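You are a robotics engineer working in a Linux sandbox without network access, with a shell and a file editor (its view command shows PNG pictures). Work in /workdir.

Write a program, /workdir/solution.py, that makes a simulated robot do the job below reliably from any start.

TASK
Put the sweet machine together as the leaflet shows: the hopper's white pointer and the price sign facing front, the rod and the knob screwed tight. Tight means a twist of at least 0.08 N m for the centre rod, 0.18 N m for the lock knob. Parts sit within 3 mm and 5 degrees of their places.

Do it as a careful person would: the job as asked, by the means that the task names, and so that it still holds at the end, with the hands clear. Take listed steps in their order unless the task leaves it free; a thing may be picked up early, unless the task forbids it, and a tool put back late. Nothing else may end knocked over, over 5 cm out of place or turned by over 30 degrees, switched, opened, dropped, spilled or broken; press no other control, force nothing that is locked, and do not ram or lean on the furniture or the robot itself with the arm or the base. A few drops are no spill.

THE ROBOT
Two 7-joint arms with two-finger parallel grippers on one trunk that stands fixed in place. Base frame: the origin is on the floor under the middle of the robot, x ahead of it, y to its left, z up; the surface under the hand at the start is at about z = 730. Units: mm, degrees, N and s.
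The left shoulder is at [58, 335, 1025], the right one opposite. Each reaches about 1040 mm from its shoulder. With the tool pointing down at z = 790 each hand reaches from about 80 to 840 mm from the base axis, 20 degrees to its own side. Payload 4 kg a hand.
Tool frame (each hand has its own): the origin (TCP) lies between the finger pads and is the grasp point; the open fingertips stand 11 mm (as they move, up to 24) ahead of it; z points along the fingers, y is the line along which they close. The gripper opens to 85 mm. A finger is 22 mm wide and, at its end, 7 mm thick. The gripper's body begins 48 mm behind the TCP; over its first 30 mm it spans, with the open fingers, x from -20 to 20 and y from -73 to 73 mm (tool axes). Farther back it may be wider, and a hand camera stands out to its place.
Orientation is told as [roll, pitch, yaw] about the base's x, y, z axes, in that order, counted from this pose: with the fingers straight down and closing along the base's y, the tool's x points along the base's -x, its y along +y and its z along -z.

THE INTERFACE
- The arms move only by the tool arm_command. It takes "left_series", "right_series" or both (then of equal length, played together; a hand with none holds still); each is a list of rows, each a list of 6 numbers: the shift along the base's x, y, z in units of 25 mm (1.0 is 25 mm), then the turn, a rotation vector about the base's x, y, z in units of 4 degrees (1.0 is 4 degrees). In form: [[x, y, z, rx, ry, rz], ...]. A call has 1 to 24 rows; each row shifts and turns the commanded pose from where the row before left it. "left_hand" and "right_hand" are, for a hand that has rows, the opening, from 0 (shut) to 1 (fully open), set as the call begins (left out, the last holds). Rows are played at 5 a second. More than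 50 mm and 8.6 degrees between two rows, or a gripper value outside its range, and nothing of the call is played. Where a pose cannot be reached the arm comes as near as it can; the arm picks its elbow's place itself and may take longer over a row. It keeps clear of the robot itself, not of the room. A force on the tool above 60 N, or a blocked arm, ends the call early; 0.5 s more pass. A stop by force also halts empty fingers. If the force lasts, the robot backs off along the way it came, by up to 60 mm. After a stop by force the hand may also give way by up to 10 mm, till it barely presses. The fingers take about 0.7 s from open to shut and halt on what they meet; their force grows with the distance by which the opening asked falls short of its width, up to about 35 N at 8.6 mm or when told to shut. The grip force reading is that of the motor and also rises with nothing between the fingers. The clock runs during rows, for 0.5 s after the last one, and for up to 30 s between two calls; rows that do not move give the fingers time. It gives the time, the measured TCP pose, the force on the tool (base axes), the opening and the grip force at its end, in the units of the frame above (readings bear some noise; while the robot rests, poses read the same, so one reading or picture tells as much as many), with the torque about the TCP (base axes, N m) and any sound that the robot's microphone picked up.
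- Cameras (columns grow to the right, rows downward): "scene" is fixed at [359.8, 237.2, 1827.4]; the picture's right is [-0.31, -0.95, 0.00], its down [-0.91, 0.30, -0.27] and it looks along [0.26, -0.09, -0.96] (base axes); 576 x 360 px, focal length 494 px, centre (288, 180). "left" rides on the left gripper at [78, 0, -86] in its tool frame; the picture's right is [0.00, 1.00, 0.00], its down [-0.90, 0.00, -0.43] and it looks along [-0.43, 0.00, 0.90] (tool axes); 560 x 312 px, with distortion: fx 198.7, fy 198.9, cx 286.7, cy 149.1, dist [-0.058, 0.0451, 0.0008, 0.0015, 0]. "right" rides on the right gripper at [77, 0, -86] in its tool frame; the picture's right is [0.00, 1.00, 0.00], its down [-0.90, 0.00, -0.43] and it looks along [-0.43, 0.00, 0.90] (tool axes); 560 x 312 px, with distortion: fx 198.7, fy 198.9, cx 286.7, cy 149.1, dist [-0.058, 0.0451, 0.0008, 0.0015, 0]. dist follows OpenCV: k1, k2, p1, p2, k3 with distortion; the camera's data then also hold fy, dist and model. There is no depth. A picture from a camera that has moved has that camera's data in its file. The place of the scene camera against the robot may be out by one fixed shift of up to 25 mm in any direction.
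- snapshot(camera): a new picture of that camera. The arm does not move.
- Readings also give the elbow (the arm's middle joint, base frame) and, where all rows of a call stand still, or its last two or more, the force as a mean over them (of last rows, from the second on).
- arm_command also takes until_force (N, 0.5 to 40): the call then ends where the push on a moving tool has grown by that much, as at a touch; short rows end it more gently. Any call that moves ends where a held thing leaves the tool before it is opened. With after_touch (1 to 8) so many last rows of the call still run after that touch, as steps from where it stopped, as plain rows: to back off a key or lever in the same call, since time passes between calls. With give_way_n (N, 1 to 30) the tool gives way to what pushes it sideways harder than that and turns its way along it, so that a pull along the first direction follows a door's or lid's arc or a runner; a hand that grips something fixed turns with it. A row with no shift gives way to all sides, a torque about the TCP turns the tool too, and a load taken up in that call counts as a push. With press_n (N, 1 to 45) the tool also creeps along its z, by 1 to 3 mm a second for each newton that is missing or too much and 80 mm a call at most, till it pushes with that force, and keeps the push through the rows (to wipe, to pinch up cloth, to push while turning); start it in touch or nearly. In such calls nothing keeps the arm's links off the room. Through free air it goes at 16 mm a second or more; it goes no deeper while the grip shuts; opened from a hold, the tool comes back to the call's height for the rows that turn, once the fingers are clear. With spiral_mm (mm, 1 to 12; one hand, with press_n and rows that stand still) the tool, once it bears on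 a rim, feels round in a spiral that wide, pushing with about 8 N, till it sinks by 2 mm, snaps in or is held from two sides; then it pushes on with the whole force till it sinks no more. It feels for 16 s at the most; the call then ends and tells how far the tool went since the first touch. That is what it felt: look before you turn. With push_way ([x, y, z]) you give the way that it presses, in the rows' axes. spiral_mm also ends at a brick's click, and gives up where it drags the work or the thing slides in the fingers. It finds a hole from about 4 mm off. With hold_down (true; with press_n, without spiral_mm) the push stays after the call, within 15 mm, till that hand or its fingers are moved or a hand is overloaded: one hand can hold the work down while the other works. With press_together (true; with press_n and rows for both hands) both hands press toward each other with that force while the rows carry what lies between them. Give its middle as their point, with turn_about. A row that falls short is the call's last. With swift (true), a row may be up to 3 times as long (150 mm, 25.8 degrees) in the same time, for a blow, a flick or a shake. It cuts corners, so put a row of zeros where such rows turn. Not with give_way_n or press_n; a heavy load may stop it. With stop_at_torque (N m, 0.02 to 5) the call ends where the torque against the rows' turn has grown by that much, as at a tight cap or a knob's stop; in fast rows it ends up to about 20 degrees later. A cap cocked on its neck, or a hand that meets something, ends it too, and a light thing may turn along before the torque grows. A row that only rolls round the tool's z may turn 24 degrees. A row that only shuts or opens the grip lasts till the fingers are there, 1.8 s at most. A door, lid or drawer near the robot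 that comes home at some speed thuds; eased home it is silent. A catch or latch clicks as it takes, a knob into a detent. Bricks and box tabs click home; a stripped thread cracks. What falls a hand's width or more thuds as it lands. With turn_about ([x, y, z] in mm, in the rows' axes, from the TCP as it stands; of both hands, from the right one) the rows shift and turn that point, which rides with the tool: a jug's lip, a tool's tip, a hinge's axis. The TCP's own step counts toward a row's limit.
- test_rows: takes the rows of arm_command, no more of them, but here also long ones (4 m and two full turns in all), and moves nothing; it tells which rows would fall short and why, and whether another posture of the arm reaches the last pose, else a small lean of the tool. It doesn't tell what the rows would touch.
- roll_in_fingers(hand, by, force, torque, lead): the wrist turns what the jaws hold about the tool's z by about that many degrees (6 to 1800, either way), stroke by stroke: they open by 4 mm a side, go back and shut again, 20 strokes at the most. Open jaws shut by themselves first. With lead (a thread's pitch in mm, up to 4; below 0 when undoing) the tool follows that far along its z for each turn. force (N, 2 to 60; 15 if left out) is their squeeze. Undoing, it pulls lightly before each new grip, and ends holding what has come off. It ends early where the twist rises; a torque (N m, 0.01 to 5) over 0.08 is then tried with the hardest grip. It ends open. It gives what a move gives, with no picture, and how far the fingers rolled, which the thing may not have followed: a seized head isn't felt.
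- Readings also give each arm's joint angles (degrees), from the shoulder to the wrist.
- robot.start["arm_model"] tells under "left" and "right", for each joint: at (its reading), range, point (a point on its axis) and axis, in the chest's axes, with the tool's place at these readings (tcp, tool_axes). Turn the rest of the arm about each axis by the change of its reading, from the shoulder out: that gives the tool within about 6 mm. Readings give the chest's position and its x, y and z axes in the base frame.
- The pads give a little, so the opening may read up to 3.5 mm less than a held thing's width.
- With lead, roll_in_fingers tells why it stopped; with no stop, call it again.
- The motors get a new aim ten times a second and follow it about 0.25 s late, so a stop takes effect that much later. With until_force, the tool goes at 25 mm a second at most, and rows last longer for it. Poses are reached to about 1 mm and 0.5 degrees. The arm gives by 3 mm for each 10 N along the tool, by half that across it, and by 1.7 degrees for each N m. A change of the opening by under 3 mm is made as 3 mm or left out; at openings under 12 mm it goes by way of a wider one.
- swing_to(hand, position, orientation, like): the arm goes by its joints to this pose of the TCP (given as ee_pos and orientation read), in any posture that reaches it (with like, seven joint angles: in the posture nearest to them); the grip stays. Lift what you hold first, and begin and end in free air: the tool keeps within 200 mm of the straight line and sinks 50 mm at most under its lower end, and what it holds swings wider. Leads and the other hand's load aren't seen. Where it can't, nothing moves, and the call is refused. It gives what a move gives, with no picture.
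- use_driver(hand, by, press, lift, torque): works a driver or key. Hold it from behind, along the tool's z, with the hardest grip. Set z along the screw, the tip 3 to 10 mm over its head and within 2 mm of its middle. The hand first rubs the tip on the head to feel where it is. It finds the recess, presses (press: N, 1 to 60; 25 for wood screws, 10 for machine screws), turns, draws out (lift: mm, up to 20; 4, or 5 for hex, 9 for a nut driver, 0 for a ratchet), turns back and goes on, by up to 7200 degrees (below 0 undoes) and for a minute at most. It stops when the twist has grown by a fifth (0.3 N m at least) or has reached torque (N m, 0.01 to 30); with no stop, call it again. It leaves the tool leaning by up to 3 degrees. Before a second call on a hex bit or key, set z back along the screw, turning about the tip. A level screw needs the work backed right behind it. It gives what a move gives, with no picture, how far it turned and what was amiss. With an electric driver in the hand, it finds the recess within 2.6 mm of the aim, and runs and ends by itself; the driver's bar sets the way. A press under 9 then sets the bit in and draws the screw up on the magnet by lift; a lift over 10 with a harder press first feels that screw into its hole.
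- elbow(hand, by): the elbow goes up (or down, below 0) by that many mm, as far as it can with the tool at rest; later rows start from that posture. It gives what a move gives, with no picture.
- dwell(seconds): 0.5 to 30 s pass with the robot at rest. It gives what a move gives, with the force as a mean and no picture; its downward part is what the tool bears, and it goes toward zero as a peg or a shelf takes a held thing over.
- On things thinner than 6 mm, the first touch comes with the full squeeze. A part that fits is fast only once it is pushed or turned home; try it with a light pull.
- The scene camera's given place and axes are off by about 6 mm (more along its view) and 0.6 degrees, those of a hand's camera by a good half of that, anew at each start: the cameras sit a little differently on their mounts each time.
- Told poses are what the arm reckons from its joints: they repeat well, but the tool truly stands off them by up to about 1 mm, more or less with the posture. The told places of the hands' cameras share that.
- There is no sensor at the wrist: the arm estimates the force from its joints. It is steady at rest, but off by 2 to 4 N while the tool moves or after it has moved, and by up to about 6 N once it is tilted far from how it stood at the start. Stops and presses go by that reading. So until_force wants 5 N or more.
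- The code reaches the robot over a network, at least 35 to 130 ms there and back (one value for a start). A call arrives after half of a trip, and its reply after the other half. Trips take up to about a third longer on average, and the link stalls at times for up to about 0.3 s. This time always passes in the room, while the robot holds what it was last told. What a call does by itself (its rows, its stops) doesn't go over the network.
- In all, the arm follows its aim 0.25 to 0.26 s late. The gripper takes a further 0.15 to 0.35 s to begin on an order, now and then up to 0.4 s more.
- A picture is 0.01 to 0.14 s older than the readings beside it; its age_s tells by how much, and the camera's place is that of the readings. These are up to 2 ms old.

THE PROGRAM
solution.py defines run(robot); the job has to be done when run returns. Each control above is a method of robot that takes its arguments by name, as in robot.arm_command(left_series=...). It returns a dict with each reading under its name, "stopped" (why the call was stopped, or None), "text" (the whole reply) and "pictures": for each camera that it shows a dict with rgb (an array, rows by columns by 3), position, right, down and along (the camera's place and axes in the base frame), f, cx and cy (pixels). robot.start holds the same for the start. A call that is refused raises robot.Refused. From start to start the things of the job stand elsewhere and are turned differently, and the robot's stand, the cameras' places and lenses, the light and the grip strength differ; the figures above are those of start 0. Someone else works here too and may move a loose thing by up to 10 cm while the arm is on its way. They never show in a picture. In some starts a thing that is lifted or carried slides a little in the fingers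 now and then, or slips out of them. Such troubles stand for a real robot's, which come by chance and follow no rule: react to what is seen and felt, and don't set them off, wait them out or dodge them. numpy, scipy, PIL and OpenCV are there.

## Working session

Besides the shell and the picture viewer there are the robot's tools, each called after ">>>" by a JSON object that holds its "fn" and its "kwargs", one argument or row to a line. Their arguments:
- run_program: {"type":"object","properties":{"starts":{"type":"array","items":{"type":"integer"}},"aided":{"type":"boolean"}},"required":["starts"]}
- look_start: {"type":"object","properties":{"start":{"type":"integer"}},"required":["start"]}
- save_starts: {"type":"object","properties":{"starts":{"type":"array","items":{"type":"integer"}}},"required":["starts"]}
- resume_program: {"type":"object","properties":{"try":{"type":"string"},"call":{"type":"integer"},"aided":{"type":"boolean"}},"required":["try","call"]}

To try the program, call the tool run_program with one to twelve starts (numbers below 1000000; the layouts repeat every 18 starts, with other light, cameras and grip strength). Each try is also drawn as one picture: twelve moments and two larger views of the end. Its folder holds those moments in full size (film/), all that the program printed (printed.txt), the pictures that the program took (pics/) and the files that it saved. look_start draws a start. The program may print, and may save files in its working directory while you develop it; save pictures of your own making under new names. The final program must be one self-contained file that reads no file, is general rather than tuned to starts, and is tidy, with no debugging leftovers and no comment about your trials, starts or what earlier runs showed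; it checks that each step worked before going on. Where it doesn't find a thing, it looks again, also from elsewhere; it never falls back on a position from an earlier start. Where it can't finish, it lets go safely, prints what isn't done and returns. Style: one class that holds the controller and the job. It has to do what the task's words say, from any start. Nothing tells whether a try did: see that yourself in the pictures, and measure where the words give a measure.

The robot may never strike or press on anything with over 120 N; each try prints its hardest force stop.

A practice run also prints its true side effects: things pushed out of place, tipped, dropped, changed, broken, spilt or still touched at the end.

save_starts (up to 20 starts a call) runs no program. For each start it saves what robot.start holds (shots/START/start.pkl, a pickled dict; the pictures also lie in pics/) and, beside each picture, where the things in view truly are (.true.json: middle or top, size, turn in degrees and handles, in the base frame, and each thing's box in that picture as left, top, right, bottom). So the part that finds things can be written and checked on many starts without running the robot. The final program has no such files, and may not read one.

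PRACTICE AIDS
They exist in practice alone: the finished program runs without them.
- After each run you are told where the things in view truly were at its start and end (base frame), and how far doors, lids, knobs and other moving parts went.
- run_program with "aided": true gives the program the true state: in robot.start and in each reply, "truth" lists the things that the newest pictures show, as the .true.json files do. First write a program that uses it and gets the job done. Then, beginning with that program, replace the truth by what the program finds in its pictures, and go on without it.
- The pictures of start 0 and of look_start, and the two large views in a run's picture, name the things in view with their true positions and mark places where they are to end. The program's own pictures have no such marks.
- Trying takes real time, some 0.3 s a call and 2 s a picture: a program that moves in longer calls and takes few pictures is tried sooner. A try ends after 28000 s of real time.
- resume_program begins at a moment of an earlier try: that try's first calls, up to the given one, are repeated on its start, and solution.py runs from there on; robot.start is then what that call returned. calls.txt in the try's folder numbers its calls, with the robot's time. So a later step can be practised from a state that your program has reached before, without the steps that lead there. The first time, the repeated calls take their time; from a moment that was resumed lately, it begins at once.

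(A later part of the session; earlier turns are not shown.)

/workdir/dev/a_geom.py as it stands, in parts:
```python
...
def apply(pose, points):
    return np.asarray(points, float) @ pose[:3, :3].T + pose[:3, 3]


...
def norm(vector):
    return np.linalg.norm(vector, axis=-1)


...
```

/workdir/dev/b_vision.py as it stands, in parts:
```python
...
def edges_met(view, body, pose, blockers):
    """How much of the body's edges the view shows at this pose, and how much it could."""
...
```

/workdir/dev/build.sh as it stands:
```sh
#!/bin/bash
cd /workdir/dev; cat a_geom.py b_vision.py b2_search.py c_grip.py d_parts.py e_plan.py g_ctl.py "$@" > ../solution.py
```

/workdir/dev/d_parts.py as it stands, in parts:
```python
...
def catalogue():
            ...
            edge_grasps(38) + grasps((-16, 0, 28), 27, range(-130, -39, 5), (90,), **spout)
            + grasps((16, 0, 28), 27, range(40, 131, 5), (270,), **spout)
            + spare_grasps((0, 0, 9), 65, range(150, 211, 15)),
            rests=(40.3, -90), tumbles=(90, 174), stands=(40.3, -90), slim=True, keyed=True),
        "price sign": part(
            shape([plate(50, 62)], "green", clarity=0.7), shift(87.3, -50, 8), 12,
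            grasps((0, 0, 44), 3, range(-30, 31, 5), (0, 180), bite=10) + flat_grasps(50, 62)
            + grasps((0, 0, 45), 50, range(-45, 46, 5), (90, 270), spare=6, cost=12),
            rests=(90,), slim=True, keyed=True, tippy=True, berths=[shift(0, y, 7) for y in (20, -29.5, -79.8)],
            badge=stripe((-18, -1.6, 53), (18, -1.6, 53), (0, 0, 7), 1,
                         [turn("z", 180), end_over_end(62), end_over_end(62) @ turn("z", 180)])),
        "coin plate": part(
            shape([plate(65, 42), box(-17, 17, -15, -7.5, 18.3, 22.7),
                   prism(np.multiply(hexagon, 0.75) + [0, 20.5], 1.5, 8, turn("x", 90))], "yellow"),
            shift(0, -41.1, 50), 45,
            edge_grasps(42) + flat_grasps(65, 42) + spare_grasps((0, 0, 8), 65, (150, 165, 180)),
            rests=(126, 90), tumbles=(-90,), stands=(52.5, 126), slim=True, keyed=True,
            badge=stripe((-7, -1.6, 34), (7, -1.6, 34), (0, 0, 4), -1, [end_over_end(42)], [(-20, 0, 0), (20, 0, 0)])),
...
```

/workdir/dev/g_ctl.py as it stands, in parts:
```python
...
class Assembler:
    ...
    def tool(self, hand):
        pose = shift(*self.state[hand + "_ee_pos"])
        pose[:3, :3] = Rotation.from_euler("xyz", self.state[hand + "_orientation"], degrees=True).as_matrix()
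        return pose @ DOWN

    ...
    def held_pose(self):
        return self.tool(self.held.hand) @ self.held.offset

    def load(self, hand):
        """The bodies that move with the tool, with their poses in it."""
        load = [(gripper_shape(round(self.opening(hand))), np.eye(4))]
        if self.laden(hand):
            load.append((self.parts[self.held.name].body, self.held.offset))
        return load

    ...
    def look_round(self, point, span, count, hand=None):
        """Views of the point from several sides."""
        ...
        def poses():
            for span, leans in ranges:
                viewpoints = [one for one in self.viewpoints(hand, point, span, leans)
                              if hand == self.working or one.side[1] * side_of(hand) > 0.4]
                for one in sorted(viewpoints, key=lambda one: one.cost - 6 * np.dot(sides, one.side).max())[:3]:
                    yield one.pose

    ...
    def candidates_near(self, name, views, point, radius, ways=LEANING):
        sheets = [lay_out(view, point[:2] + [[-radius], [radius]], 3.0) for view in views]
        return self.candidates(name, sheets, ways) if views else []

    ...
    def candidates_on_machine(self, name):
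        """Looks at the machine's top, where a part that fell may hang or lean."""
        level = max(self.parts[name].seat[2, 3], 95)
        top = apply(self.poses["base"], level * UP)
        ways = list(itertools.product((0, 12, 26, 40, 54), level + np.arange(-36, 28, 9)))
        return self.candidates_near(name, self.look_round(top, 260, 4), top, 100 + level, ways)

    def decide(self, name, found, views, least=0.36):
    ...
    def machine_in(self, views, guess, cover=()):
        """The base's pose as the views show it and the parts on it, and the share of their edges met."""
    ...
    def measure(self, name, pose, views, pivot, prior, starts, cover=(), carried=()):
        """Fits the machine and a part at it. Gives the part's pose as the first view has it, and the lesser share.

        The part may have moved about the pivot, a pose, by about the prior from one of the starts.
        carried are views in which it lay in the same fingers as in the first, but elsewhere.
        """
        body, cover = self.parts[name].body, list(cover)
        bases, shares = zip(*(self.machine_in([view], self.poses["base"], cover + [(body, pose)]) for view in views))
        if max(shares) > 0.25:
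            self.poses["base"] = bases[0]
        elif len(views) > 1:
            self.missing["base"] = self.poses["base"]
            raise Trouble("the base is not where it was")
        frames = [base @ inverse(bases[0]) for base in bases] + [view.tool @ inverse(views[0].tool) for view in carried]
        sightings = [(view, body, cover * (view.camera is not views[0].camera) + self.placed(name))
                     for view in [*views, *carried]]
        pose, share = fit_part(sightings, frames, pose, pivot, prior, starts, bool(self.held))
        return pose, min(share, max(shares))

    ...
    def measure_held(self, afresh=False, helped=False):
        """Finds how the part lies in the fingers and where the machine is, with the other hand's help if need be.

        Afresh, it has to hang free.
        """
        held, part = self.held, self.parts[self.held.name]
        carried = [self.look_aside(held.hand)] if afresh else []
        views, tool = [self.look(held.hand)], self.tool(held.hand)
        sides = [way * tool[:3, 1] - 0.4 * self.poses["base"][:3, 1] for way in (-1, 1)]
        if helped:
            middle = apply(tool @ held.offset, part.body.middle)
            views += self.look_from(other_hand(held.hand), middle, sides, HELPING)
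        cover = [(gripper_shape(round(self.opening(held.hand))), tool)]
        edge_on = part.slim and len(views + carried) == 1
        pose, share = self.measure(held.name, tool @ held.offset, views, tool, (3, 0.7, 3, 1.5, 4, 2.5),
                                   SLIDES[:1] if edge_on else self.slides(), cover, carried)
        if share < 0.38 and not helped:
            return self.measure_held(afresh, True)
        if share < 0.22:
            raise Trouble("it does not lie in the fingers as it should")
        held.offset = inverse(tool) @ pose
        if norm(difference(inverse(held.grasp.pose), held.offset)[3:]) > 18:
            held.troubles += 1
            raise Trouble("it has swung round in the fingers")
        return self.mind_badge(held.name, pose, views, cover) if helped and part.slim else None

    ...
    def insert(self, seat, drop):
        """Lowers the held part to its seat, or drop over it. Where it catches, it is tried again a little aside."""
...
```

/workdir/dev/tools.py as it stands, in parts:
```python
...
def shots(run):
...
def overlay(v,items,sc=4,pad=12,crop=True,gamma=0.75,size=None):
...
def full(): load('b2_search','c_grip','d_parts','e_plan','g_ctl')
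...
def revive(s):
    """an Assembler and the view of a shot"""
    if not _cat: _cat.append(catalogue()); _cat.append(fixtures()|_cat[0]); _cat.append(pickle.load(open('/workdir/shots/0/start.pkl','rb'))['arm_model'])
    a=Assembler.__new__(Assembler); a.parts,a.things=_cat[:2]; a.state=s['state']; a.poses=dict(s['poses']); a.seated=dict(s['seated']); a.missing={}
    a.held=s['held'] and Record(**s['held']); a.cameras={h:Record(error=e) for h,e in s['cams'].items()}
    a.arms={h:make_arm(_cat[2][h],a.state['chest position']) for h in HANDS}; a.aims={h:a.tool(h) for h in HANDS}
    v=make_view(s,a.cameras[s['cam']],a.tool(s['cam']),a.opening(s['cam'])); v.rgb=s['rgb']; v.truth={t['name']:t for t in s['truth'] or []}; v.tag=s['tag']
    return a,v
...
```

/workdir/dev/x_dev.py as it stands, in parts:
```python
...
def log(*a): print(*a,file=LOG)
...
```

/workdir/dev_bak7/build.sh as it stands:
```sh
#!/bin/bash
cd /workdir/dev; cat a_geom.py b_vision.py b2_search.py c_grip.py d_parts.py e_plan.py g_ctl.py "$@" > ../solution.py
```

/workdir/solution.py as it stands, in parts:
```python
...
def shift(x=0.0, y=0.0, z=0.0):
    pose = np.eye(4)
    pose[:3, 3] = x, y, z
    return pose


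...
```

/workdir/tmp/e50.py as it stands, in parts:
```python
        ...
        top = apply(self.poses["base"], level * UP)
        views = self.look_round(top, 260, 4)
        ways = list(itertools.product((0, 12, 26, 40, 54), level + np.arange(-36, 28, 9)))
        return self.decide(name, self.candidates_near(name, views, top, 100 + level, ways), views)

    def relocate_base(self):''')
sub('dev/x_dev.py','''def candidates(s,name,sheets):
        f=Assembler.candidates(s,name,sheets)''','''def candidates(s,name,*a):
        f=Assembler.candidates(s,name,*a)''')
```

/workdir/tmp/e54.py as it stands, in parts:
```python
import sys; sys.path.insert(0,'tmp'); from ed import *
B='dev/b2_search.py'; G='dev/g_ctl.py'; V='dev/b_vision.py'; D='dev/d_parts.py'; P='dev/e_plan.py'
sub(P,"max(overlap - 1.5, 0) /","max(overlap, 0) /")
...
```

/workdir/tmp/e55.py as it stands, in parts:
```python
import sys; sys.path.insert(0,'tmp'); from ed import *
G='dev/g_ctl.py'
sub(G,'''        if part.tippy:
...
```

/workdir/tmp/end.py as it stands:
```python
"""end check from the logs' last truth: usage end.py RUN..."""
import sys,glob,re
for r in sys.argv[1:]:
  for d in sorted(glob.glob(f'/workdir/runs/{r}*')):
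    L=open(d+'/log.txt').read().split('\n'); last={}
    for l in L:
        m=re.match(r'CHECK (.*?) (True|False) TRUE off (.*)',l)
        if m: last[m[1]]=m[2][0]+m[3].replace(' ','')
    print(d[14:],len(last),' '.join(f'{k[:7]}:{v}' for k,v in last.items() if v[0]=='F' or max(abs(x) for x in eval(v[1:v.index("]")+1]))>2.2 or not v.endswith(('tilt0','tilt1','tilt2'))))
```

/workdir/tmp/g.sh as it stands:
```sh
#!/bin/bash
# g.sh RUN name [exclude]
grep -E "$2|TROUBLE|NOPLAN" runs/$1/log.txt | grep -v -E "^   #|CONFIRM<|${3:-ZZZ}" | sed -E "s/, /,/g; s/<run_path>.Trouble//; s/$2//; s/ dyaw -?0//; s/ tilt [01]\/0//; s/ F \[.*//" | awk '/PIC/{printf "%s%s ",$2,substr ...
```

>>> {"fn": "run_program", "kwargs": {
  "starts": [58,59,60,61,62,63],
  "aided": true
}}

```text
start 58: the program ran to its end; ended at 2103 s after 1169 calls; force stops 0; side effects: none; picture: runs/035_start58/film.png
truly, at the start (base frame, mm): sweet machine base middle [603.0, -96.0, 805.0], turned -94.0 degrees; coin box middle [439.0, -276.0, 770.0], turned -114.0 degrees; catch dish middle [526.0, -305.0, 737.0], turned -84.0 degrees; chute plate middle [460.0, -442.0, 743.0], turned 66.0 degrees; coin plate middle [444.0, -145.0, 739.0], turned -96.0 degrees; price sign middle [592.0, -426.0, 768.0], turned -56.0 degrees; hopper middle [609.0, 364.0, 750.0], turned 178.0 degrees; dosing wheel middle [789.0, -487.0, 741.0], turned 100.0 degrees; stirrer middle [437.0, 30.0, 738.0], turned -90.0 degrees; large ring middle [480.0, 317.0, 738.0], turned 92.0 degrees; globe middle [734.0, 138.0, 777.0], turned 75.0 degrees; small ring middle [448.0, 137.0, 737.0], turned -10.0 degrees; domed lid middle [640.0, -271.0, 743.0], turned -98.0 degrees; centre rod middle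 [636.0, -396.0, 789.0], turned -56.0 degrees; lock knob middle [421.0, -40.0, 740.0], turned 65.0 degrees; parts block middle [575.0, -437.0, 743.0], turned -56.0 degrees
truly, at the end (base frame, mm): sweet machine base middle [602.0, -96.0, 805.0], turned -94.0 degrees; catch dish middle [554.0, -62.0, 749.0], turned -134.0 degrees; chute plate middle [577.0, -64.0, 761.0], turned -94.0 degrees; coin plate middle [582.0, -64.0, 801.0], turned -94.0 degrees; price sign middle [573.0, -152.0, 769.0], turned -93.0 degrees; hopper middle [622.0, -68.0, 839.0], turned -94.0 degrees; dosing wheel middle [630.0, -68.0, 842.0], turned 146.0 degrees; stirrer middle [630.0, -68.0, 861.0], turned -95.0 degrees; large ring middle [629.0, -68.0, 839.0], turned -61.0 degrees; globe middle [630.0, -69.0, 894.0], turned -78.0 degrees; small ring middle [629.0, -69.0, 937.0], turned -30.0 degrees; domed lid middle [629.0, -68.0, 951.0], turned -148.0 degrees; centre rod middle [629.0, -68.0, 923.0], turned -69.0 degrees; lock knob middle [629.0, -68.0, 975.0], turned 162.0 degrees; red tape gun middle [561.0, 619.0, 759.0], turned 10.0 degrees; parts block middle [575.0, -437.0, 743.0], turned -56.0 degrees
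globe: it slipped from the fingers; trying again
  found globe 555 284 777 err [1.2, 1.2, 0.6] dyaw -0 tilt 180/180
The sweet machine is together.
pecks {'price s': 18} pics 150 cpu 199

start 59: the program ran to its end; ended at 2757 s after 1530 calls; force stops 0; side effects: none; picture: runs/035_start59/film.png
truly, at the start (base frame, mm): sweet machine base middle [692.0, 57.0, 805.0], turned -91.0 degrees; coin box middle [591.0, -378.0, 770.0], turned -179.0 degrees; catch dish middle [510.0, -207.0, 737.0], turned -117.0 degrees; chute plate middle [510.0, -92.0, 739.0], turned -36.0 degrees; coin plate middle [700.0, -403.0, 739.0], turned 59.0 degrees; price sign middle [551.0, -302.0, 768.0], turned -90.0 degrees; hopper middle [735.0, 463.0, 750.0], turned 27.0 degrees; dosing wheel middle [838.0, -300.0, 741.0], turned 93.0 degrees; stirrer middle [494.0, 134.0, 738.0], turned 10.0 degrees; large ring middle [557.0, 488.0, 738.0], turned -80.0 degrees; globe middle [708.0, 267.0, 777.0], turned -78.0 degrees; small ring middle [550.0, 320.0, 737.0], turned 2.0 degrees; domed lid middle [701.0, -140.0, 743.0], turned 95.0 degrees; centre rod middle [604.0, -302.0, 789.0], turned -90.0 degrees; lock knob middle [573.0, -3.0, 740.0], turned 141.0 degrees; parts block middle [531.0, -302.0, 743.0], turned -90.0 degrees
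truly, at the end (base frame, mm): sweet machine base middle [692.0, 57.0, 805.0], turned -91.0 degrees; catch dish middle [642.0, 88.0, 749.0], turned -103.0 degrees; chute plate middle [666.0, 88.0, 761.0], turned -91.0 degrees; coin plate middle [671.0, 87.0, 801.0], turned -91.0 degrees; price sign middle [666.0, 0.0, 769.0], turned -90.0 degrees; hopper middle [711.0, 87.0, 839.0], turned -92.0 degrees; dosing wheel middle [719.0, 86.0, 842.0], turned 148.0 degrees; stirrer middle [719.0, 87.0, 861.0], turned 88.0 degrees; large ring middle [717.0, 88.0, 839.0], turned -142.0 degrees; globe middle [717.0, 87.0, 894.0], turned -171.0 degrees; small ring middle [717.0, 88.0, 937.0], turned 44.0 degrees; domed lid middle [718.0, 87.0, 951.0], turned -31.0 degrees; centre rod middle [718.0, 86.0, 923.0], turned -78.0 degrees; lock knob middle [718.0, 86.0, 975.0], turned 99.0 degrees; clothes peg middle [550.0, -680.0, 728.0], turned -70.0 degrees; parts block middle [531.0, -302.0, 743.0], turned -90.0 degrees
stirrer: it is not where it was; trying again
  found stirrer 460 202 738 err [0.6, -0.3, -0.2] dyaw -0 tilt 0/0
domed lid: it does not go in; trying again
  found domed lid 702 98 972 err [0.3, 0.8, -1.8] dyaw 0 tilt 34/36
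The sweet machine is together.
pecks {'domed l': 35, 'lock kn': 3} pics 208 cpu 291

start 60: the program ran to its end; ended at 1885 s after 1019 calls; force stops 0; side effects: none; picture: runs/035_start60/film.png
truly, at the start (base frame, mm): sweet machine base middle [603.0, -158.0, 805.0], turned -94.0 degrees; coin box middle [452.0, -576.0, 770.0], turned -142.0 degrees; catch dish middle [414.0, -260.0, 737.0], turned -57.0 degrees; chute plate middle [432.0, -380.0, 739.0], turned 32.0 degrees; coin plate middle [764.0, -376.0, 739.0], turned 77.0 degrees; price sign middle [559.0, -458.0, 768.0], turned -89.0 degrees; hopper middle [725.0, 346.0, 750.0], turned -44.0 degrees; dosing wheel middle [750.0, -486.0, 741.0], turned 96.0 degrees; stirrer middle [443.0, -64.0, 738.0], turned 72.0 degrees; large ring middle [539.0, 255.0, 738.0], turned -3.0 degrees; globe middle [595.0, 75.0, 777.0], turned 118.0 degrees; small ring middle [427.0, 113.0, 737.0], turned -144.0 degrees; domed lid middle [656.0, -348.0, 743.0], turned 4.0 degrees; centre rod middle [612.0, -457.0, 789.0], turned -89.0 degrees; lock knob middle [449.0, -173.0, 740.0], turned -149.0 degrees; clothes peg middle [500.0, -830.0, 728.0], turned -70.0 degrees
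truly, at the end (base frame, mm): sweet machine base middle [603.0, -158.0, 805.0], turned -95.0 degrees; catch dish middle [555.0, -125.0, 749.0], turned -46.0 degrees; chute plate middle [579.0, -126.0, 761.0], turned -95.0 degrees; coin plate middle [583.0, -127.0, 801.0], turned -95.0 degrees; price sign middle [574.0, -213.0, 769.0], turned -94.0 degrees; hopper middle [624.0, -129.0, 839.0], turned -95.0 degrees; dosing wheel middle [630.0, -131.0, 842.0], turned 26.0 degrees; stirrer middle [630.0, -131.0, 861.0], turned -95.0 degrees; large ring middle [632.0, -130.0, 839.0], turned 82.0 degrees; globe middle [631.0, -131.0, 894.0], turned 157.0 degrees; small ring middle [632.0, -131.0, 937.0], turned -146.0 degrees; domed lid middle [630.0, -131.0, 951.0], turned -92.0 degrees; centre rod middle [630.0, -130.0, 923.0], turned -121.0 degrees; lock knob middle [630.0, -130.0, 975.0], turned 109.0 degrees; parts block middle [539.0, -458.0, 743.0], turned -89.0 degrees; red tape gun middle [561.0, 569.0, 759.0], turned 10.0 degrees
hopper: it is not where it was; trying again
  found hopper 652 353 750 err [0.1, -0.0, 0.3] dyaw -0 tilt 0/0
The sweet machine is together.
pecks {'centre ': 3} pics 143 cpu 197

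start 61: the program ran to its end; ended at 2018 s after 1106 calls; force stops 0; side effects: none; picture: runs/035_start61/film.png
truly, at the start (base frame, mm): sweet machine base middle [573.0, -150.0, 805.0], turned -96.0 degrees; coin box middle [516.0, -355.0, 770.0], turned -4.0 degrees; catch dish middle [410.0, -291.0, 737.0], turned 176.0 degrees; chute plate middle [388.0, -580.0, 739.0], turned 45.0 degrees; coin plate middle [488.0, -582.0, 739.0], turned -55.0 degrees; price sign middle [499.0, -459.0, 768.0], turned -96.0 degrees; hopper middle [592.0, 295.0, 750.0], turned -127.0 degrees; dosing wheel middle [645.0, -515.0, 741.0], turned 156.0 degrees; stirrer middle [409.0, -22.0, 738.0], turned -130.0 degrees; large ring middle [431.0, 372.0, 738.0], turned -126.0 degrees; globe middle [609.0, 28.0, 777.0], turned -83.0 degrees; small ring middle [430.0, 134.0, 737.0], turned -74.0 degrees; domed lid middle [683.0, -346.0, 743.0], turned -72.0 degrees; centre rod middle [552.0, -465.0, 789.0], turned -96.0 degrees; lock knob middle [364.0, -114.0, 740.0], turned -136.0 degrees; parts block middle [479.0, -457.0, 743.0], turned -96.0 degrees
truly, at the end (base frame, mm): sweet machine base middle [574.0, -149.0, 805.0], turned -95.0 degrees; catch dish middle [526.0, -114.0, 749.0], turned -44.0 degrees; chute plate middle [549.0, -117.0, 761.0], turned -96.0 degrees; coin plate middle [554.0, -117.0, 801.0], turned -95.0 degrees; price sign middle [543.0, -204.0, 769.0], turned -94.0 degrees; hopper middle [594.0, -121.0, 839.0], turned -96.0 degrees; dosing wheel middle [602.0, -121.0, 842.0], turned 24.0 degrees; stirrer middle [602.0, -122.0, 861.0], turned 175.0 degrees; large ring middle [601.0, -121.0, 839.0], turned -29.0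 degrees; globe middle [602.0, -121.0, 894.0], turned -58.0 degrees; small ring middle [602.0, -122.0, 937.0], turned -153.0 degrees; domed lid middle [603.0, -122.0, 951.0], turned -168.0 degrees; centre rod middle [601.0, -122.0, 923.0], turned -96.0 degrees; lock knob middle [601.0, -122.0, 975.0], turned 48.0 degrees; red tape gun middle [511.0, 569.0, 759.0], turned 10.0 degrees; parts block middle [479.0, -457.0, 743.0], turned -97.0 degrees
catch dish: it slipped from the fingers; trying again
  found catch dish 412 -295 737 err [0.8, 1.0, 0.3] dyaw 0 tilt 0/0
chute plate: it slipped from the fingers; trying again
  found chute plate 419 -574 743 err [0.8, 0.0, 0.9] dyaw -0 tilt 97/99
The sweet machine is together.
pecks {'centre ': 4, 'small r': 8, 'lock kn': 4} pics 155 cpu 239

start 62: the program ran to its end; ended at 2415 s after 1403 calls; force stops 0; side effects: none; picture: runs/035_start62/film.png
truly, at the start (base frame, mm): sweet machine base middle [565.0, -161.0, 805.0], turned -176.0 degrees; coin box middle [511.0, -311.0, 770.0], turned 99.0 degrees; catch dish middle [367.0, -198.0, 737.0], turned -97.0 degrees; chute plate middle [355.0, -388.0, 739.0], turned -55.0 degrees; coin plate middle [438.0, -578.0, 739.0], turned -37.0 degrees; price sign middle [487.0, -465.0, 768.0], turned -90.0 degrees; hopper middle [544.0, 298.0, 750.0], turned -108.0 degrees; dosing wheel middle [652.0, -519.0, 741.0], turned 139.0 degrees; stirrer middle [393.0, -61.0, 738.0], turned 37.0 degrees; large ring middle [386.0, 313.0, 738.0], turned -164.0 degrees; globe middle [609.0, 31.0, 777.0], turned 74.0 degrees; small ring middle [380.0, 138.0, 737.0], turned 18.0 degrees; domed lid middle [621.0, -340.0, 743.0], turned -120.0 degrees;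 centre rod middle [540.0, -465.0, 789.0], turned -90.0 degrees; lock knob middle [476.0, -36.0, 740.0], turned -66.0 degrees; parts block middle [467.0, -465.0, 743.0], turned -90.0 degrees
truly, at the end (base frame, mm): sweet machine base middle [565.0, -161.0, 805.0], turned -176.0 degrees; coin box middle [599.0, -210.0, 782.0], turned -176.0 degrees; catch dish middle [591.0, -108.0, 749.0], turned -132.0 degrees; chute plate middle [593.0, -132.0, 761.0], turned -176.0 degrees; coin plate middle [594.0, -136.0, 801.0], turned -176.0 degrees; price sign middle [506.0, -140.0, 769.0], turned -175.0 degrees; hopper middle [596.0, -177.0, 839.0], turned -175.0 degrees; dosing wheel middle [596.0, -184.0, 842.0], turned -56.0 degrees; stirrer middle [596.0, -184.0, 861.0], turned 3.0 degrees; large ring middle [597.0, -185.0, 839.0], turned -87.0 degrees; globe middle [596.0, -184.0, 894.0], turned -101.0 degrees; small ring middle [596.0, -184.0, 937.0], turned -24.0 degrees; domed lid middle [595.0, -184.0, 951.0], turned 62.0 degrees; centre rod middle [597.0, -184.0, 923.0], turned 97.0 degrees; lock knob middle [597.0, -184.0, 975.0], turned 163.0 degrees; red tape gun middle [511.0, 569.0, 759.0], turned 10.0 degrees
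coin plate: it slipped from the fingers; trying again
  found coin plate 455 -293 739 err [0.1, 0.6, -0.9] dyaw 0 tilt 126/126
large ring: it slipped from the fingers; trying again
  found large ring 385 310 738 err [0.6, -0.3, -0.5] dyaw 0 tilt 0/0
centre rod: it slipped from the fingers; trying again
  found centre rod 490 -297 737 err [-0.4, 0.5, 0.2] dyaw 0 tilt 92/90
The sweet machine is together.
pecks {'coin pl': 3, 'hopper': 15} pics 169 cpu 247

start 63: the program ran to its end; ended at 2099 s after 1135 calls; force stops 0; side effects: none; picture: runs/035_start63/film.png
truly, at the start (base frame, mm): sweet machine base middle [654.0, 31.0, 805.0], turned -86.0 degrees; coin box middle [617.0, -405.0, 770.0], turned 133.0 degrees; catch dish middle [463.0, -278.0, 737.0], turned -122.0 degrees; chute plate middle [699.0, -110.0, 739.0], turned -95.0 degrees; coin plate middle [811.0, -456.0, 739.0], turned 3.0 degrees; price sign middle [652.0, -293.0, 768.0], turned -108.0 degrees; hopper middle [675.0, 469.0, 750.0], turned -157.0 degrees; dosing wheel middle [841.0, -170.0, 741.0], turned 93.0 degrees; stirrer middle [508.0, -147.0, 738.0], turned -86.0 degrees; large ring middle [509.0, 443.0, 738.0], turned -157.0 degrees; globe middle [676.0, 272.0, 777.0], turned -80.0 degrees; small ring middle [516.0, 219.0, 737.0], turned 125.0 degrees; domed lid middle [614.0, -144.0, 743.0], turned 8.0 degrees; centre rod middle [702.0, -310.0, 789.0], turned -108.0 degrees; lock knob middle [462.0, 3.0, 740.0], turned -122.0 degrees; red tape gun middle [611.0, 719.0, 759.0], turned 10.0 degrees
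truly, at the end (base frame, mm): sweet machine base middle [654.0, 31.0, 805.0], turned -86.0 degrees; catch dish middle [601.0, 57.0, 749.0], turned -148.0 degrees; chute plate middle [625.0, 59.0, 761.0], turned -86.0 degrees; coin plate middle [629.0, 59.0, 801.0], turned -86.0 degrees; price sign middle [633.0, -29.0, 769.0], turned -85.0 degrees; hopper middle [670.0, 62.0, 839.0], turned -87.0 degrees; dosing wheel middle [677.0, 63.0, 842.0], turned 153.0 degrees; stirrer middle [677.0, 63.0, 861.0], turned 3.0 degrees; large ring middle [678.0, 63.0, 839.0], turned 159.0 degrees; globe middle [677.0, 62.0, 894.0], turned 0.0 degrees; small ring middle [677.0, 62.0, 937.0], turned -100.0 degrees; domed lid middle [676.0, 62.0, 951.0], turned 24.0 degrees; centre rod middle [677.0, 62.0, 923.0], turned -27.0 degrees; lock knob middle [677.0, 62.0, 975.0], turned 146.0 degrees; clothes peg middle [550.0, -680.0, 728.0], turned -70.0 degrees; red tape gun middle [611.0, 719.0, 759.0], turned 10.0 degrees
price sign: it does not sit right; trying again
The sweet machine is together.
pecks {'price s': 3, 'hopper': 4, 'centre ': 3} pics 153 cpu 211
```

```bash
cd /workdir; rm -rf dev_bak8; cp -r dev dev_bak8; python tmp/end.py 035; W=150 tmp/g.sh 035_start59 "domed lid" "CONFIRM" | sed -E 's/step [^]]*\] //; s/,[-0-9.]*,[-0-9.]*,[-0-9.]*,[-0-9.]*\]$/]/' | sed -n '/PLAN/,$p' | awk '/LOWER/{printf "%s%s ",$3,$5; next}{print}'
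```

```text
035_start58 14 
035_start59 14 
035_start60 14 
035_start61 14 
035_start62 14 domed l:T[2.4,-0.4,0.0]yaw-120tilt0
035_start63 14 
PLAN  left  w 31.2 call 791
122l 123l 124l 125l   MEASURE  0.58 err [-0.2,-0.1,0.3] tilt 0/1 | seen off [4.4,2.9,53.4,-0.4,0.0,73.9] TRUE off [1.
32.1[-0.9,0.0] 32.3[0.7,0.4] 126l   MEASURE  0.50 err [0.1,-0.3,0.2] | seen off [1.7,1.0,35.3,0.3,0.3,74.5] TRUE off [-2.7,-3.0,35.0] yaw 171 ti
32.5[-1.3,-0.8] 32.2[-0.1,0.9] 32.5[0.3,-0.5] 32.5[0.9,1.2] 32.3[-1.6,-0.1] 127l 128l 129r   MEASURE  0.60 err [0.9,-0.5,0.1] tilt 1/2 | seen off [2.9,1.3,53.2,-0.0,-0.9,74.3] TRUE off [-5.7,-
28.9[-2.9,-1.3] 27.4[-1.0,-2.0] 28.0[0.8,1.3] 27.4[-1.6,1.0] 26.2[-3.1,0.2] 130l   MEASURE  0.51 err [-0.5,1.0,5.9] tilt 12/29 | seen off [-2.0,2.4,40.0,1.7,-13.1,73.8] TRUE off [-7.7,-3.1,3
34.2[1.6,1.2] 33.7[-0.2,-0.4] 33.8[0.8,-0.1] 32.0[-2.6,-2.5] 34.2[-0.5,1.2] 131l 132l 133r   MEASURE  0.33 err [0.5,-0.0,2.7] tilt 1/26 | seen off [-0.1,2.3,51.7,0.7,0.7,74.6] TRUE off [-6.7,-5.
30.3[-0.6,-1.7] 31.6[0.1,1.7] 32.0[2.3,1.8] 29.7[-3.2,-0.7] 30.4[-2.1,0.5] 134l   MEASURE  0.38 err [1.2,-0.4,2.5] tilt 1/27 | seen off [-2.2,1.7,33.5,0.6,-1.0,74.4] TRUE off [-8.6,-7.1,31.0] y
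30.8[-1.9,1.1] 29.8[-1.4,-1.1] 32.1[1.2,3.2] 31.3[1.1,0.0] 29.3[-3.2,-1.6] 135l 136r   MEASURE  0.36 err [0.9,-0.6,3.1] tilt 0/26 | seen off [-3.5,-1.6,32.0,0.2,-0.4,74.9] TRUE off [-9.6,-10.1,
29.3[-2.0,-3.3] TROUBLE : it does not go in
137l 138l 139l   CAND  [(0.17,[706,95,980],0),(0.15,[654,103,762],46),(0.15,[654,103,764],45),(0.15,[655,102,762],42)]
140l 141l 142l 143l   CAND  [(0.36,[705,96,967],29),(0.33,[709,93,959],151),(0.32,[709,96,971],18),(0.3,[701,98,971],36)]
144l 145l 146l   CAND  [(0.28,[702,98,970],35),(0.26,[710,93,960],4),(0.22,[707,97,980],0),(0.21,[710,92,954],2)]
DECIDE  False 
147l 148l 149l 150l 151l 152r 153r 154r 155r 156r   CAND  [(0.37,[709,91,959],5),(0.25,[706,95,979],0),(0.15,[710,92,951],3),(0.12,[193,-621,743],180)
157r 158r 159r   CAND  [(0.26,[707,93,979],0),(0.24,[709,92,960],2),(0.21,[709,92,959],6),(0.16,[645,66,779],128)]
DECIDE  False 
160l 161l 162l 163l 164l 165r 166r 167r 168r 169r   CAND  [(0.21,[709,94,957],4),(0.15,[726,704,743],180),(0.11,[706,93,980],0),(0.1,[711,93,949],2)]
170r 171r 172r   CAND  [(0.3,[702,98,970],34),(0.28,[707,93,979],0),(0.25,[709,93,958],4),(0.16,[709,93,954],5)]
DECIDE  False 
173l 174l 175l 176l 177l 178r 179r 180r 181r 182r   CAND  [(0.19,[706,94,980],0),(0.13,[709,93,956],5),(0.11,[645,715,743],180),(0.11,[651,724,743],0)
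183r 184r 185r   CAND  [(0.31,[702,98,970],34),(0.27,[707,94,979],0),(0.25,[709,93,958],3),(0.17,[709,93,954],3)]
DECIDE  True err [0.3,0.8,-1.8] tilt 34/36
PLAN  left  w 31.2 call 1207
186l 187l 188l 189l   MEASURE  0.32 err [0.0,-0.4,0.9] tilt 1/2 | seen off [-1.3,-1.2,54.2,0.1,1.3,180.0] TRUE off 
190l 191l 192r   MEASURE  0.61 err [-0.3,0.2,0.7] tilt 1/2 | seen off [-1.7,-4.0,54.8,0.0,1.1,178.9] TRUE off [-5.6,
31.5[-1.4,0.3] 32.0[-0.1,-0.1] 193l   MEASURE  0.45 err [0.0,-0.6,0.5] tilt 4/5 | seen off [-2.8,-3.9,36.0,2.9,-5.7,-177.5] TRUE off [-4.7,-4.0,35.
32.6[-0.1,1.0] 32.4[-0.1,-2.4] 32.5[-0.8,-1.0] 32.7[-1.2,1.9] 1.3[1.4,-0.9] 194l   MEASURE  0.62 err [0.2,-0.4,1.1] | seen off [-0.7,-0.9,2.0,0.1,0.2,-177.9] TRUE off [-0.7,-0.9,0.0] yaw 62 ti
195l 196l   MEASURE  0.61 err [1.1,-0.3,-0.1] | seen off [-0.3,-0.2,-0.0,0.5,-0.6,179.4] TRUE off [-0.7,-0.9,0.0] y
CHECK  True TRUE off [-0.7,-0.9,0.0] yaw 62 tilt 0
```

```bash
cd /workdir && W=150 tmp/g.sh 035_start58 "price sign" "CONFIRM" | sed -E 's/step [^]]*\] //; s/,[-0-9.]*,[-0-9.]*,[-0-9.]*,([-0-9.]*)\]$/,\1]/' | sed -n '/PLAN/,$p' | awk '/LOWER/{printf "%s%s ",$3,$5; next}{print}' | head -12;  W=170 tmp/g.sh 035_start63 "price sign" "CONFIRM" | sed -E 's/step [^]]*\] //' | grep -B2 "False"
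```

```text
PLAN  right  w 3 call 206
48r 49r 50r 51r 52l   MEASURE  0.75 err [0.3,-0.4,4.4] | seen off [-0.2,1.0,25.7,-0.3,0.2,0.2] TRUE off [0.2,0.5,21
4.9[0.0,0.4,0.2] 5.2[-0.9,0.6,0.2] 53r   MEASURE  0.74 err [-0.2,0.5,5.1] tilt 0/1 | seen off [-1.7,0.4,8.1,0.1,0.3,0.1] TRUE off [-0.8,0.4,3.0] yaw 
5.1[0.1,0.6,-0.0] 5.6[0.2,-1.0,0.2] 5.0[0.6,0.3,0.2] 5.1[-1.5,0.7,0.1] 5.2[-1.5,-0.7,-0.3] 54r 55r 56l   MEASURE  0.74 err [0.4,0.4,4.1] | seen off [-0.7,-0.8,27.2,0.2,-0.5,0.5] TRUE off [0.4,-1.5,23.0] yaw 0 
3.5[1.4,-0.3,-0.4] 3.7[1.5,0.9,0.1] 3.5[-0.5,0.4,-0.9] 3.5[-0.6,-0.2,1.2] 3.6[1.3,-0.4,1.1] 57r   MEASURE  0.73 err [-0.3,-0.2,3.3] | seen off [1.4,-0.4,7.5,0.1,0.2,1.2] TRUE off [1.3,-0.4,4.0] yaw 1 tilt 0
6.3[0.7,0.0,-1.6] 3.5[-0.7,1.1,0.1] 3.8[-0.9,0.1,-0.8] 3.6[0.9,0.3,0.1] 3.9[-0.7,-0.0,0.2] 58r 59l   MEASURE  0.75 err [0.1,0.3,2.0] tilt 1/1 | seen off [-1.0,-0.5,5.1,-0.2,-0.5,0.7] TRUE off [-0.7,-0.6,3.0] 
2.7[1.4,-1.1,-0.1] 60r   MEASURE  0.67 err [-0.6,0.1,2.7] dyaw 1 tilt 0/1 | seen off [1.4,-0.8,2.6,0.1,0.4,0.1] TRUE off [1.3,-0.4,0.0
61r 62r 63r   MEASURE  0.72 err [0.4,0.0,-0.9] dyaw -1 | seen off [0.7,0.2,-0.7,-0.1,0.7,0.5] TRUE off [1.3,-0.4,0.0]
CHECK  True TRUE off [1.3,-0.4,0.0] yaw 1 tilt 0
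TROUBLE : it slipped from the fingers
  MEASURE  0.58 err [0.4,-0.8,-0.3] dyaw -1 | seen off [0.9,0.2,0.0,-0.2,0.5,0.2] TRUE off [1.3,-0.4,0.0] yaw 1 tilt
CHECK  True TRUE off [1.3,-0.4,0.0] yaw 1 tilt 0
  MEASURE  0.54 err [-0.5,0.2,-0.9] dyaw -1 tilt 2/5 | seen off [0.8,-2.9,-0.3,1.3,0.9,-0.7] TRUE off [1.6,-2.5,0.0] yaw 0 tilt 5
  MEASURE  0.58 err [-0.1,0.2,-1.1] dyaw -1 tilt 2/5 | seen off [0.8,-2.6,-0.5,1.6,0.6,-0.4] TRUE off [1.6,-2.5,0.0] yaw 0 tilt 5
CHECK  False TRUE off [1.6,-2.5,0.0] yaw 0 tilt 5
```

```bash
cd /workdir && export OMP_NUM_THREADS=1; sed -n '/PIC 119 /,/PIC 137 /p' runs/035_start59/log.txt | grep -E "PIC|MACHINE" | awk '/PIC/{printf "%s%s ",$2,substr($3,1,1); next}{print}' | sed 's/ tilt.*//; s/, /,/g' | tr '\n' ';'; cat > tmp/mo.py <<'E'
"""machine overlay: mo.py RUN ids"""
import sys; sys.path.insert(0,'dev'); import tools; tools.full(); from tools import *
S=shots(sys.argv[1]); ims=[]
for i in eval(sys.argv[2]):
    a,v=revive(S[i]); b=a.poses['base']; cover=[(a.parts[a.held.name].body,a.held_pose())] if a.held else []
    n,sh=a.machine_in([v],b,cover)
    for B in(b,n):
        a.poses['base']=B; it=[(a.things['base'].body,B)]+[(a.parts[k].body,B@s) for k,s in a.seated.items()]
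        ims.append(cv2.resize(overlay(v,[(x,p,cover+[o for o in it if o[0] is not x]) for x,p in it],size=520),(520,520)))
cv2.imwrite('tmp/o.png',np.hstack(ims))
E
python tmp/mo.py 035_start59 "(125,)"; cat > tmp/mstat.py <<'E'
import glob,re,numpy as np,collections
D=collections.defaultdict(list)
for f in sorted(glob.glob('runs/0[23]*/log.txt')):
    cur=''
    for l in open(f):
        if 'PIC' in l: cur=l.split(None,4)[-1].strip(); tag=l.split()[3].split('<'); pic=l.split()[1]
        m=re.match(r'  MACHINE ([\d.]+) err \[(.*?)\]',l)
        if m and 'measure_held' in tag:
            e=np.array(eval(m[2])); D[cur].append((np.hypot(*e[:2]),float(m[1]),f[5:8]+f[14:-8],pic))
for k,v in D.items():
    e=np.array([x[0] for x in v]); big=collections.Counter(x[2] for x in v if x[0]>3.2)
    print(k,len(v),np.percentile(e,[50,90]).round(1),np.percentile([x[1] for x in v],[10,50]).round(2),dict(big))
E
echo; python tmp/mstat.py
```

```text
119l   MACHINE 0.63 err [-0.4,-0.7,0.2] dyaw -1;120l 121l   MACHINE 0.66 err [-0.6,-0.5,-0.1] dyaw -1;  MACHINE 0.62 err [0.8,-1.0,-0.1] dyaw -0;122l 123l 124l 125l   MACHINE 0.58 err [-2.7,2.7,-0.1] dyaw 1;126l   MACHINE 0.50 err [-3.0,3.5,-0.1] dyaw 1;127l 128l 129r   MACHINE 0.60 err [-4.3,7.3,-0.1] dyaw 2;  MACHINE 0.60 err [-0.2,0.8,-0.1] dyaw -0;130l   MACHINE 0.51 err [-4.4,5.5,-0.0] dyaw 3;131l 132l 133r   MACHINE 0.44 err [-4.9,5.1,-0.0] dyaw 3;  MACHINE 0.53 err [0.8,0.1,-0.1] dyaw 2;134l   MACHINE 0.45 err [-5.3,4.4,0.1] dyaw 4;135l 136r   MACHINE 0.43 err [-5.3,4.2,0.1] dyaw 4;  MACHINE 0.49 err [0.3,0.5,-0.1] dyaw 2;137l 
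catch dish 102 [0.9 1.6] [0.6  0.66] {}
coin box 121 [1.2 2.6] [0.48 0.7 ] {'02323': 10}
chute plate 166 [1.1 1.9] [0.65 0.72] {}
price sign 213 [1.  1.6] [0.65 0.7 ] {'03357': 1}
hopper 182 [1.  1.8] [0.61 0.71] {'02733': 2}
large ring 90 [0.8 1.5] [0.66 0.69] {}
centre rod 92 [1.1 1.7] [0.65 0.7 ] {}
globe 96 [1.1 1.7] [0.6  0.68] {}
coin plate 146 [1. 2.] [0.61 0.7 ] {}
dosing wheel 84 [0.8 1.4] [0.65 0.71] {}
stirrer 83 [0.8 1.4] [0.67 0.71] {}
small ring 99 [0.9 1.7] [0.53 0.59] {}
domed lid 123 [1.3 3. ] [0.49 0.62] {'02941': 1, '03354': 3, '03559': 8}
lock knob 41 [1.1 2. ] [0.62 0.68] {'03354': 1}
```

View /workdir/tmp/o.png

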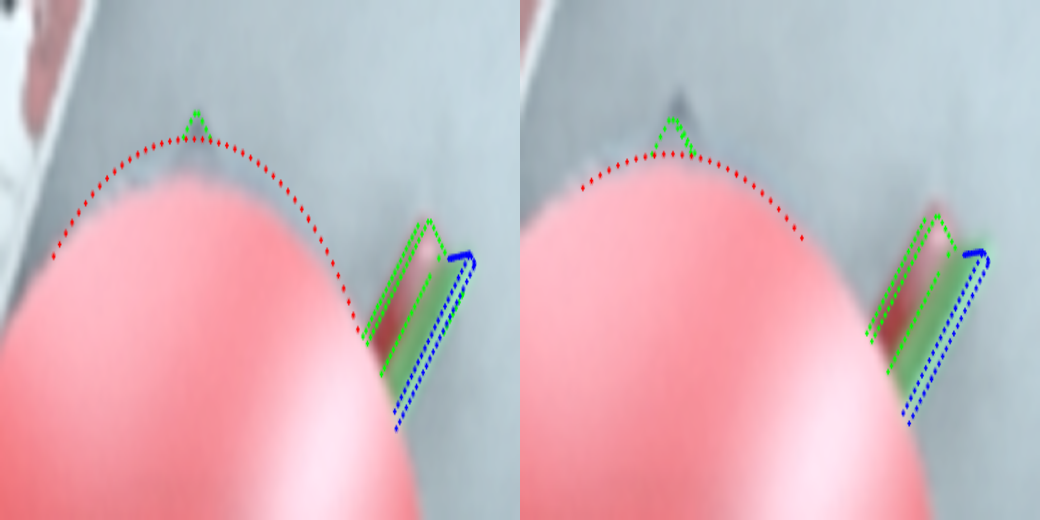

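```bash
cd /workdir && export OMP_NUM_THREADS=1; cat > tmp/mv.py <<'E'
import sys,glob; sys.path.insert(0,'dev'); import tools; tools.full(); from tools import *
R=[]
for d in sorted(glob.glob('runs/0[23][03579]_start??'))[int(sys.argv[1])::2]:
    try: S=shots(d[5:])
    except Exception: continue
    seen=set(); T={}
    for i,s in enumerate(S):
        for t in s['truth'] or []: T[t['name']]=t
        if not s['tag'].startswith('measure_held') or not s['held'] or s['held']['name'] in seen: continue
        n=s['held']['name']; seen.add(n); a,v=revive(s); b=a.poses['base']; cover=[(a.parts[n].body,a.held_pose())]
        it=[(a.things['base'].body,b)]+[(a.parts[k].body,b@x) for k,x in a.seated.items()]
        L=edges_met(v,it[0][0],b,cover+it[1:])[1]
        e=lambda B: norm((apply(B,[30.7,-25.4,75])-T['sweet machine base']['centre'])[:2])
        nb=a.machine_in([v],b,cover)[0] if L<260 else b
        R.append((n,d[5:],L,e(b),e(nb),norm((nb-b)[:2,3])))
pickle.dump(R,open(f'tmp/mv{sys.argv[1]}.pkl','wb'))
E
timeout 400 python tmp/mv.py 0 & timeout 400 python tmp/mv.py 1; wait; python - <<'E'
import pickle,numpy as np
R=pickle.load(open('tmp/mv0.pkl','rb'))+pickle.load(open('tmp/mv1.pkl','rb'))
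for n in dict.fromkeys(r[0] for r in R): print(n,np.percentile([r[2] for r in R if r[0]==n],[0,10,50]).round())
for lo,hi in((0,25),(25,50),(50,75),(75,100),(100,150),(150,260)):
    A=np.array([r[3:] for r in R if lo<=r[2]<hi])
    if len(A): print(lo,hi,len(A),'old/new/moved mean',A.mean(0).round(1),'max',A.max(0).round(1))
print([(r[0],r[1],round(r[2]),round(r[5],1)) for r in R if r[5]>2.3])
E
```

```text
catch dish [368. 419. 582.]
coin box [ 87. 107. 179.]
chute plate [376. 385. 417.]
price sign [134. 205. 345.]
coin plate [335. 339. 357.]
hopper [ 35.  43. 114.]
dosing wheel [  6.  15. 101.]
stirrer [ 55.  73. 101.]
large ring [ 55.  90. 143.]
centre rod [  9.  26. 102.]
globe [24. 26. 38.]
small ring [26. 35. 61.]
domed lid [ 0.  6. 75.]
lock knob [ 4. 11. 49.]
0 25 36 old/new/moved mean [1.4 1.5 1. ] max [3.4 3.8 4.7]
25 50 64 old/new/moved mean [0.9 1.1 0.6] max [3.2 2.3 1.4]
50 75 38 old/new/moved mean [1.  1.  0.7] max [2.1 2.4 1.9]
75 100 52 old/new/moved mean [1.  1.  0.6] max [2.2 2.9 2.7]
100 150 127 old/new/moved mean [0.9 0.9 0.6] max [2.3 3.2 2.9]
150 260 70 old/new/moved mean [0.9 1.  0.7] max [1.7 2.  2.1]
[('hopper', '027_start33', 123, np.float64(2.9)), ('hopper', '035_start62', 83, np.float64(2.7)), ('domed lid', '035_start59', 18, np.float64(4.7))]
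```

```bash
cd /workdir && export OMP_NUM_THREADS=1; cat > tmp/e56.py <<'E'
import sys; sys.path.insert(0,'tmp'); from ed import *
G='dev/g_ctl.py'; D='dev/d_parts.py'
sub(G,'''        carried are views in which it lay in the same fingers as in the first, but elsewhere.
''','''        carried are views in which it lay in the same fingers as in the first, but elsewhere.
        A held part may hide the machine from the first view; where the last disagrees with it, that one counts.
''')
sub(G,'''        if max(shares) > 0.25:
            self.poses["base"] = bases[0]
''','''        if self.held and shares[-1] > 0.4 and norm((bases[0] - bases[-1])[:2, 3]) > 2.5:
            bases = bases[-1:] * len(views)
        if max(shares) > 0.25:
            self.poses["base"] = bases[0]
''')
sub(G,'''        held, part = self.held, self.parts[self.held.name]
        carried = [''','''        held, part, base = self.held, self.parts[self.held.name], self.poses["base"]
        carried = [''')
sub(G,'''        sides = [way * tool[:3, 1] - 0.4 * self.poses["base"][:3, 1] for way in (-1, 1)]
        if helped:
''','''        if helped:
            sides = [way * tool[:3, 1] - 0.4 * base[:3, 1] for way in (-1, 1)]
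''')
sub(G,'''        if share < 0.38 and not helped:
            return''','''        if not helped and (share < 0.38 or norm((self.poses["base"] - base)[:2, 3]) > 2.2):
            self.poses["base"] = base
            return''')
sub(G,'''        ways = list(itertools.product((0, 12, 26, 40, 54), level + np.arange(-36, 28, 9)))
        return self.candidates_near(name, self.look_round(top, 260, 4), top, 100 + level, ways)
''','''        views = self.look_round(top, 260, 4)
        base, share = self.machine_in(views, self.poses["base"])
        if share > 0.38:
            self.poses["base"] = base
        ways = list(itertools.product((0, 12, 26, 40, 54), level + np.arange(-36, 28, 9)))
        return self.candidates_near(name, views, top, 100 + level, ways)
''')
sub(D,'''            rests=(90,), slim=True, keyed=True, tippy=True, berths=[shift(0, y, 7) for y in (20, -29.5, -79.8)],
''','''            rests=(90,), slim=True, keyed=True, tippy=True, leeway=5.5,
            berths=[shift(0, y, 7) for y in (20, -29.5, -79.8)],
''')
E
python tmp/e56.py; dev/build.sh z_run.py; sed -n 1,32p solution.py; tail -8 solution.py; awk 'length>120{print FNR}' solution.py; python - <<'E'
import ast,re,builtins
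src=open('/workdir/solution.py').read(); t=ast.parse(src)
names=[n.name for n in ast.walk(t) if isinstance(n,(ast.FunctionDef,ast.ClassDef))]+[x.id for n in t.body if isinstance(n,ast.Assign) for x in n.targets if isinstance(x,ast.Name)]+[(a.asname or a.name) for n in t.body if isinstance(n,(ast.Import,ast.ImportFrom)) for a in n.names]
print('unused',[n for n in names if len(re.findall(r'\b'+n+r'\b',src))<2])
stored={x.id for x in ast.walk(t) if isinstance(x,ast.Name) and isinstance(x.ctx,ast.Store)}|{a.arg for a in ast.walk(t) if isinstance(a,ast.arg)}|set(names)|set(dir(builtins))|{h.name for h in ast.walk(t) if isinstance(h,ast.ExceptHandler)}
print('undefined',{x.id for x in ast.walk(t) if isinstance(x,ast.Name)}-stored)
top={n.name for n in t.body if isinstance(n,ast.FunctionDef)}
for f in ast.walk(t):
    if isinstance(f,ast.FunctionDef):
        st={x.id for x in ast.walk(f) if isinstance(x,ast.Name) and isinstance(x.ctx,ast.Store)}|{a.arg for a in ast.walk(f.args) if isinstance(a,ast.arg)}; ld={x.id for x in ast.walk(f) if isinstance(x,ast.Name) and isinstance(x.ctx,ast.Load)}
        if st-ld-{'_','self'}: print('unused local',f.name,st-ld-{'_'})
        if st&top: print('shadow',f.name,st&top)
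print(len(src.split('\n')))
E
```

```text
"""Assembles the sweet machine of the leaflet with two arms and their hand cameras.

Lengths are in mm, angles in degrees. A pose is a 4 x 4 matrix.
"""
import contextlib
import functools
import itertools
from types import SimpleNamespace as Record

import cv2
import numpy as np
from scipy.ndimage import gaussian_filter
from scipy.spatial.distance import cdist
from scipy.spatial.transform import Rotation

# ---------------------------------------------------------------- poses

UP = np.array([0.0, 0.0, 1.0])
TABLE = 730.0


def shift(x=0.0, y=0.0, z=0.0):
    pose = np.eye(4)
    pose[:3, 3] = x, y, z
    return pose


def turn(axis, angle):
    i, j = {"x": (1, 2), "y": (2, 0), "z": (0, 1)}[axis]
    c, s = np.cos(np.radians(angle)), np.sin(np.radians(angle))
    pose = np.eye(4)
    pose[i, i], pose[i, j], pose[j, i], pose[j, j] = c, -s, s, c
        try:
            self.park(self.working)
        except Trouble as trouble:
            print("The hand is not parked:", trouble)


def run(robot):
    Assembler(robot).assemble()
unused ['run', '__init__']
undefined set()
shadow badge_shown {'part'}
shadow fit {'moved'}
unused local sweep {'pose'}
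shadow plan {'same', 'part'}
shadow truer_twin {'part'}
shadow confirm {'part'}
shadow measure_held {'part'}
shadow lift_out {'part'}
shadow put_back {'part'}
shadow put_in {'part'}
shadow insert {'part'}
shadow screw {'part'}
shadow check {'part'}
shadow next_step {'part'}
2324
```

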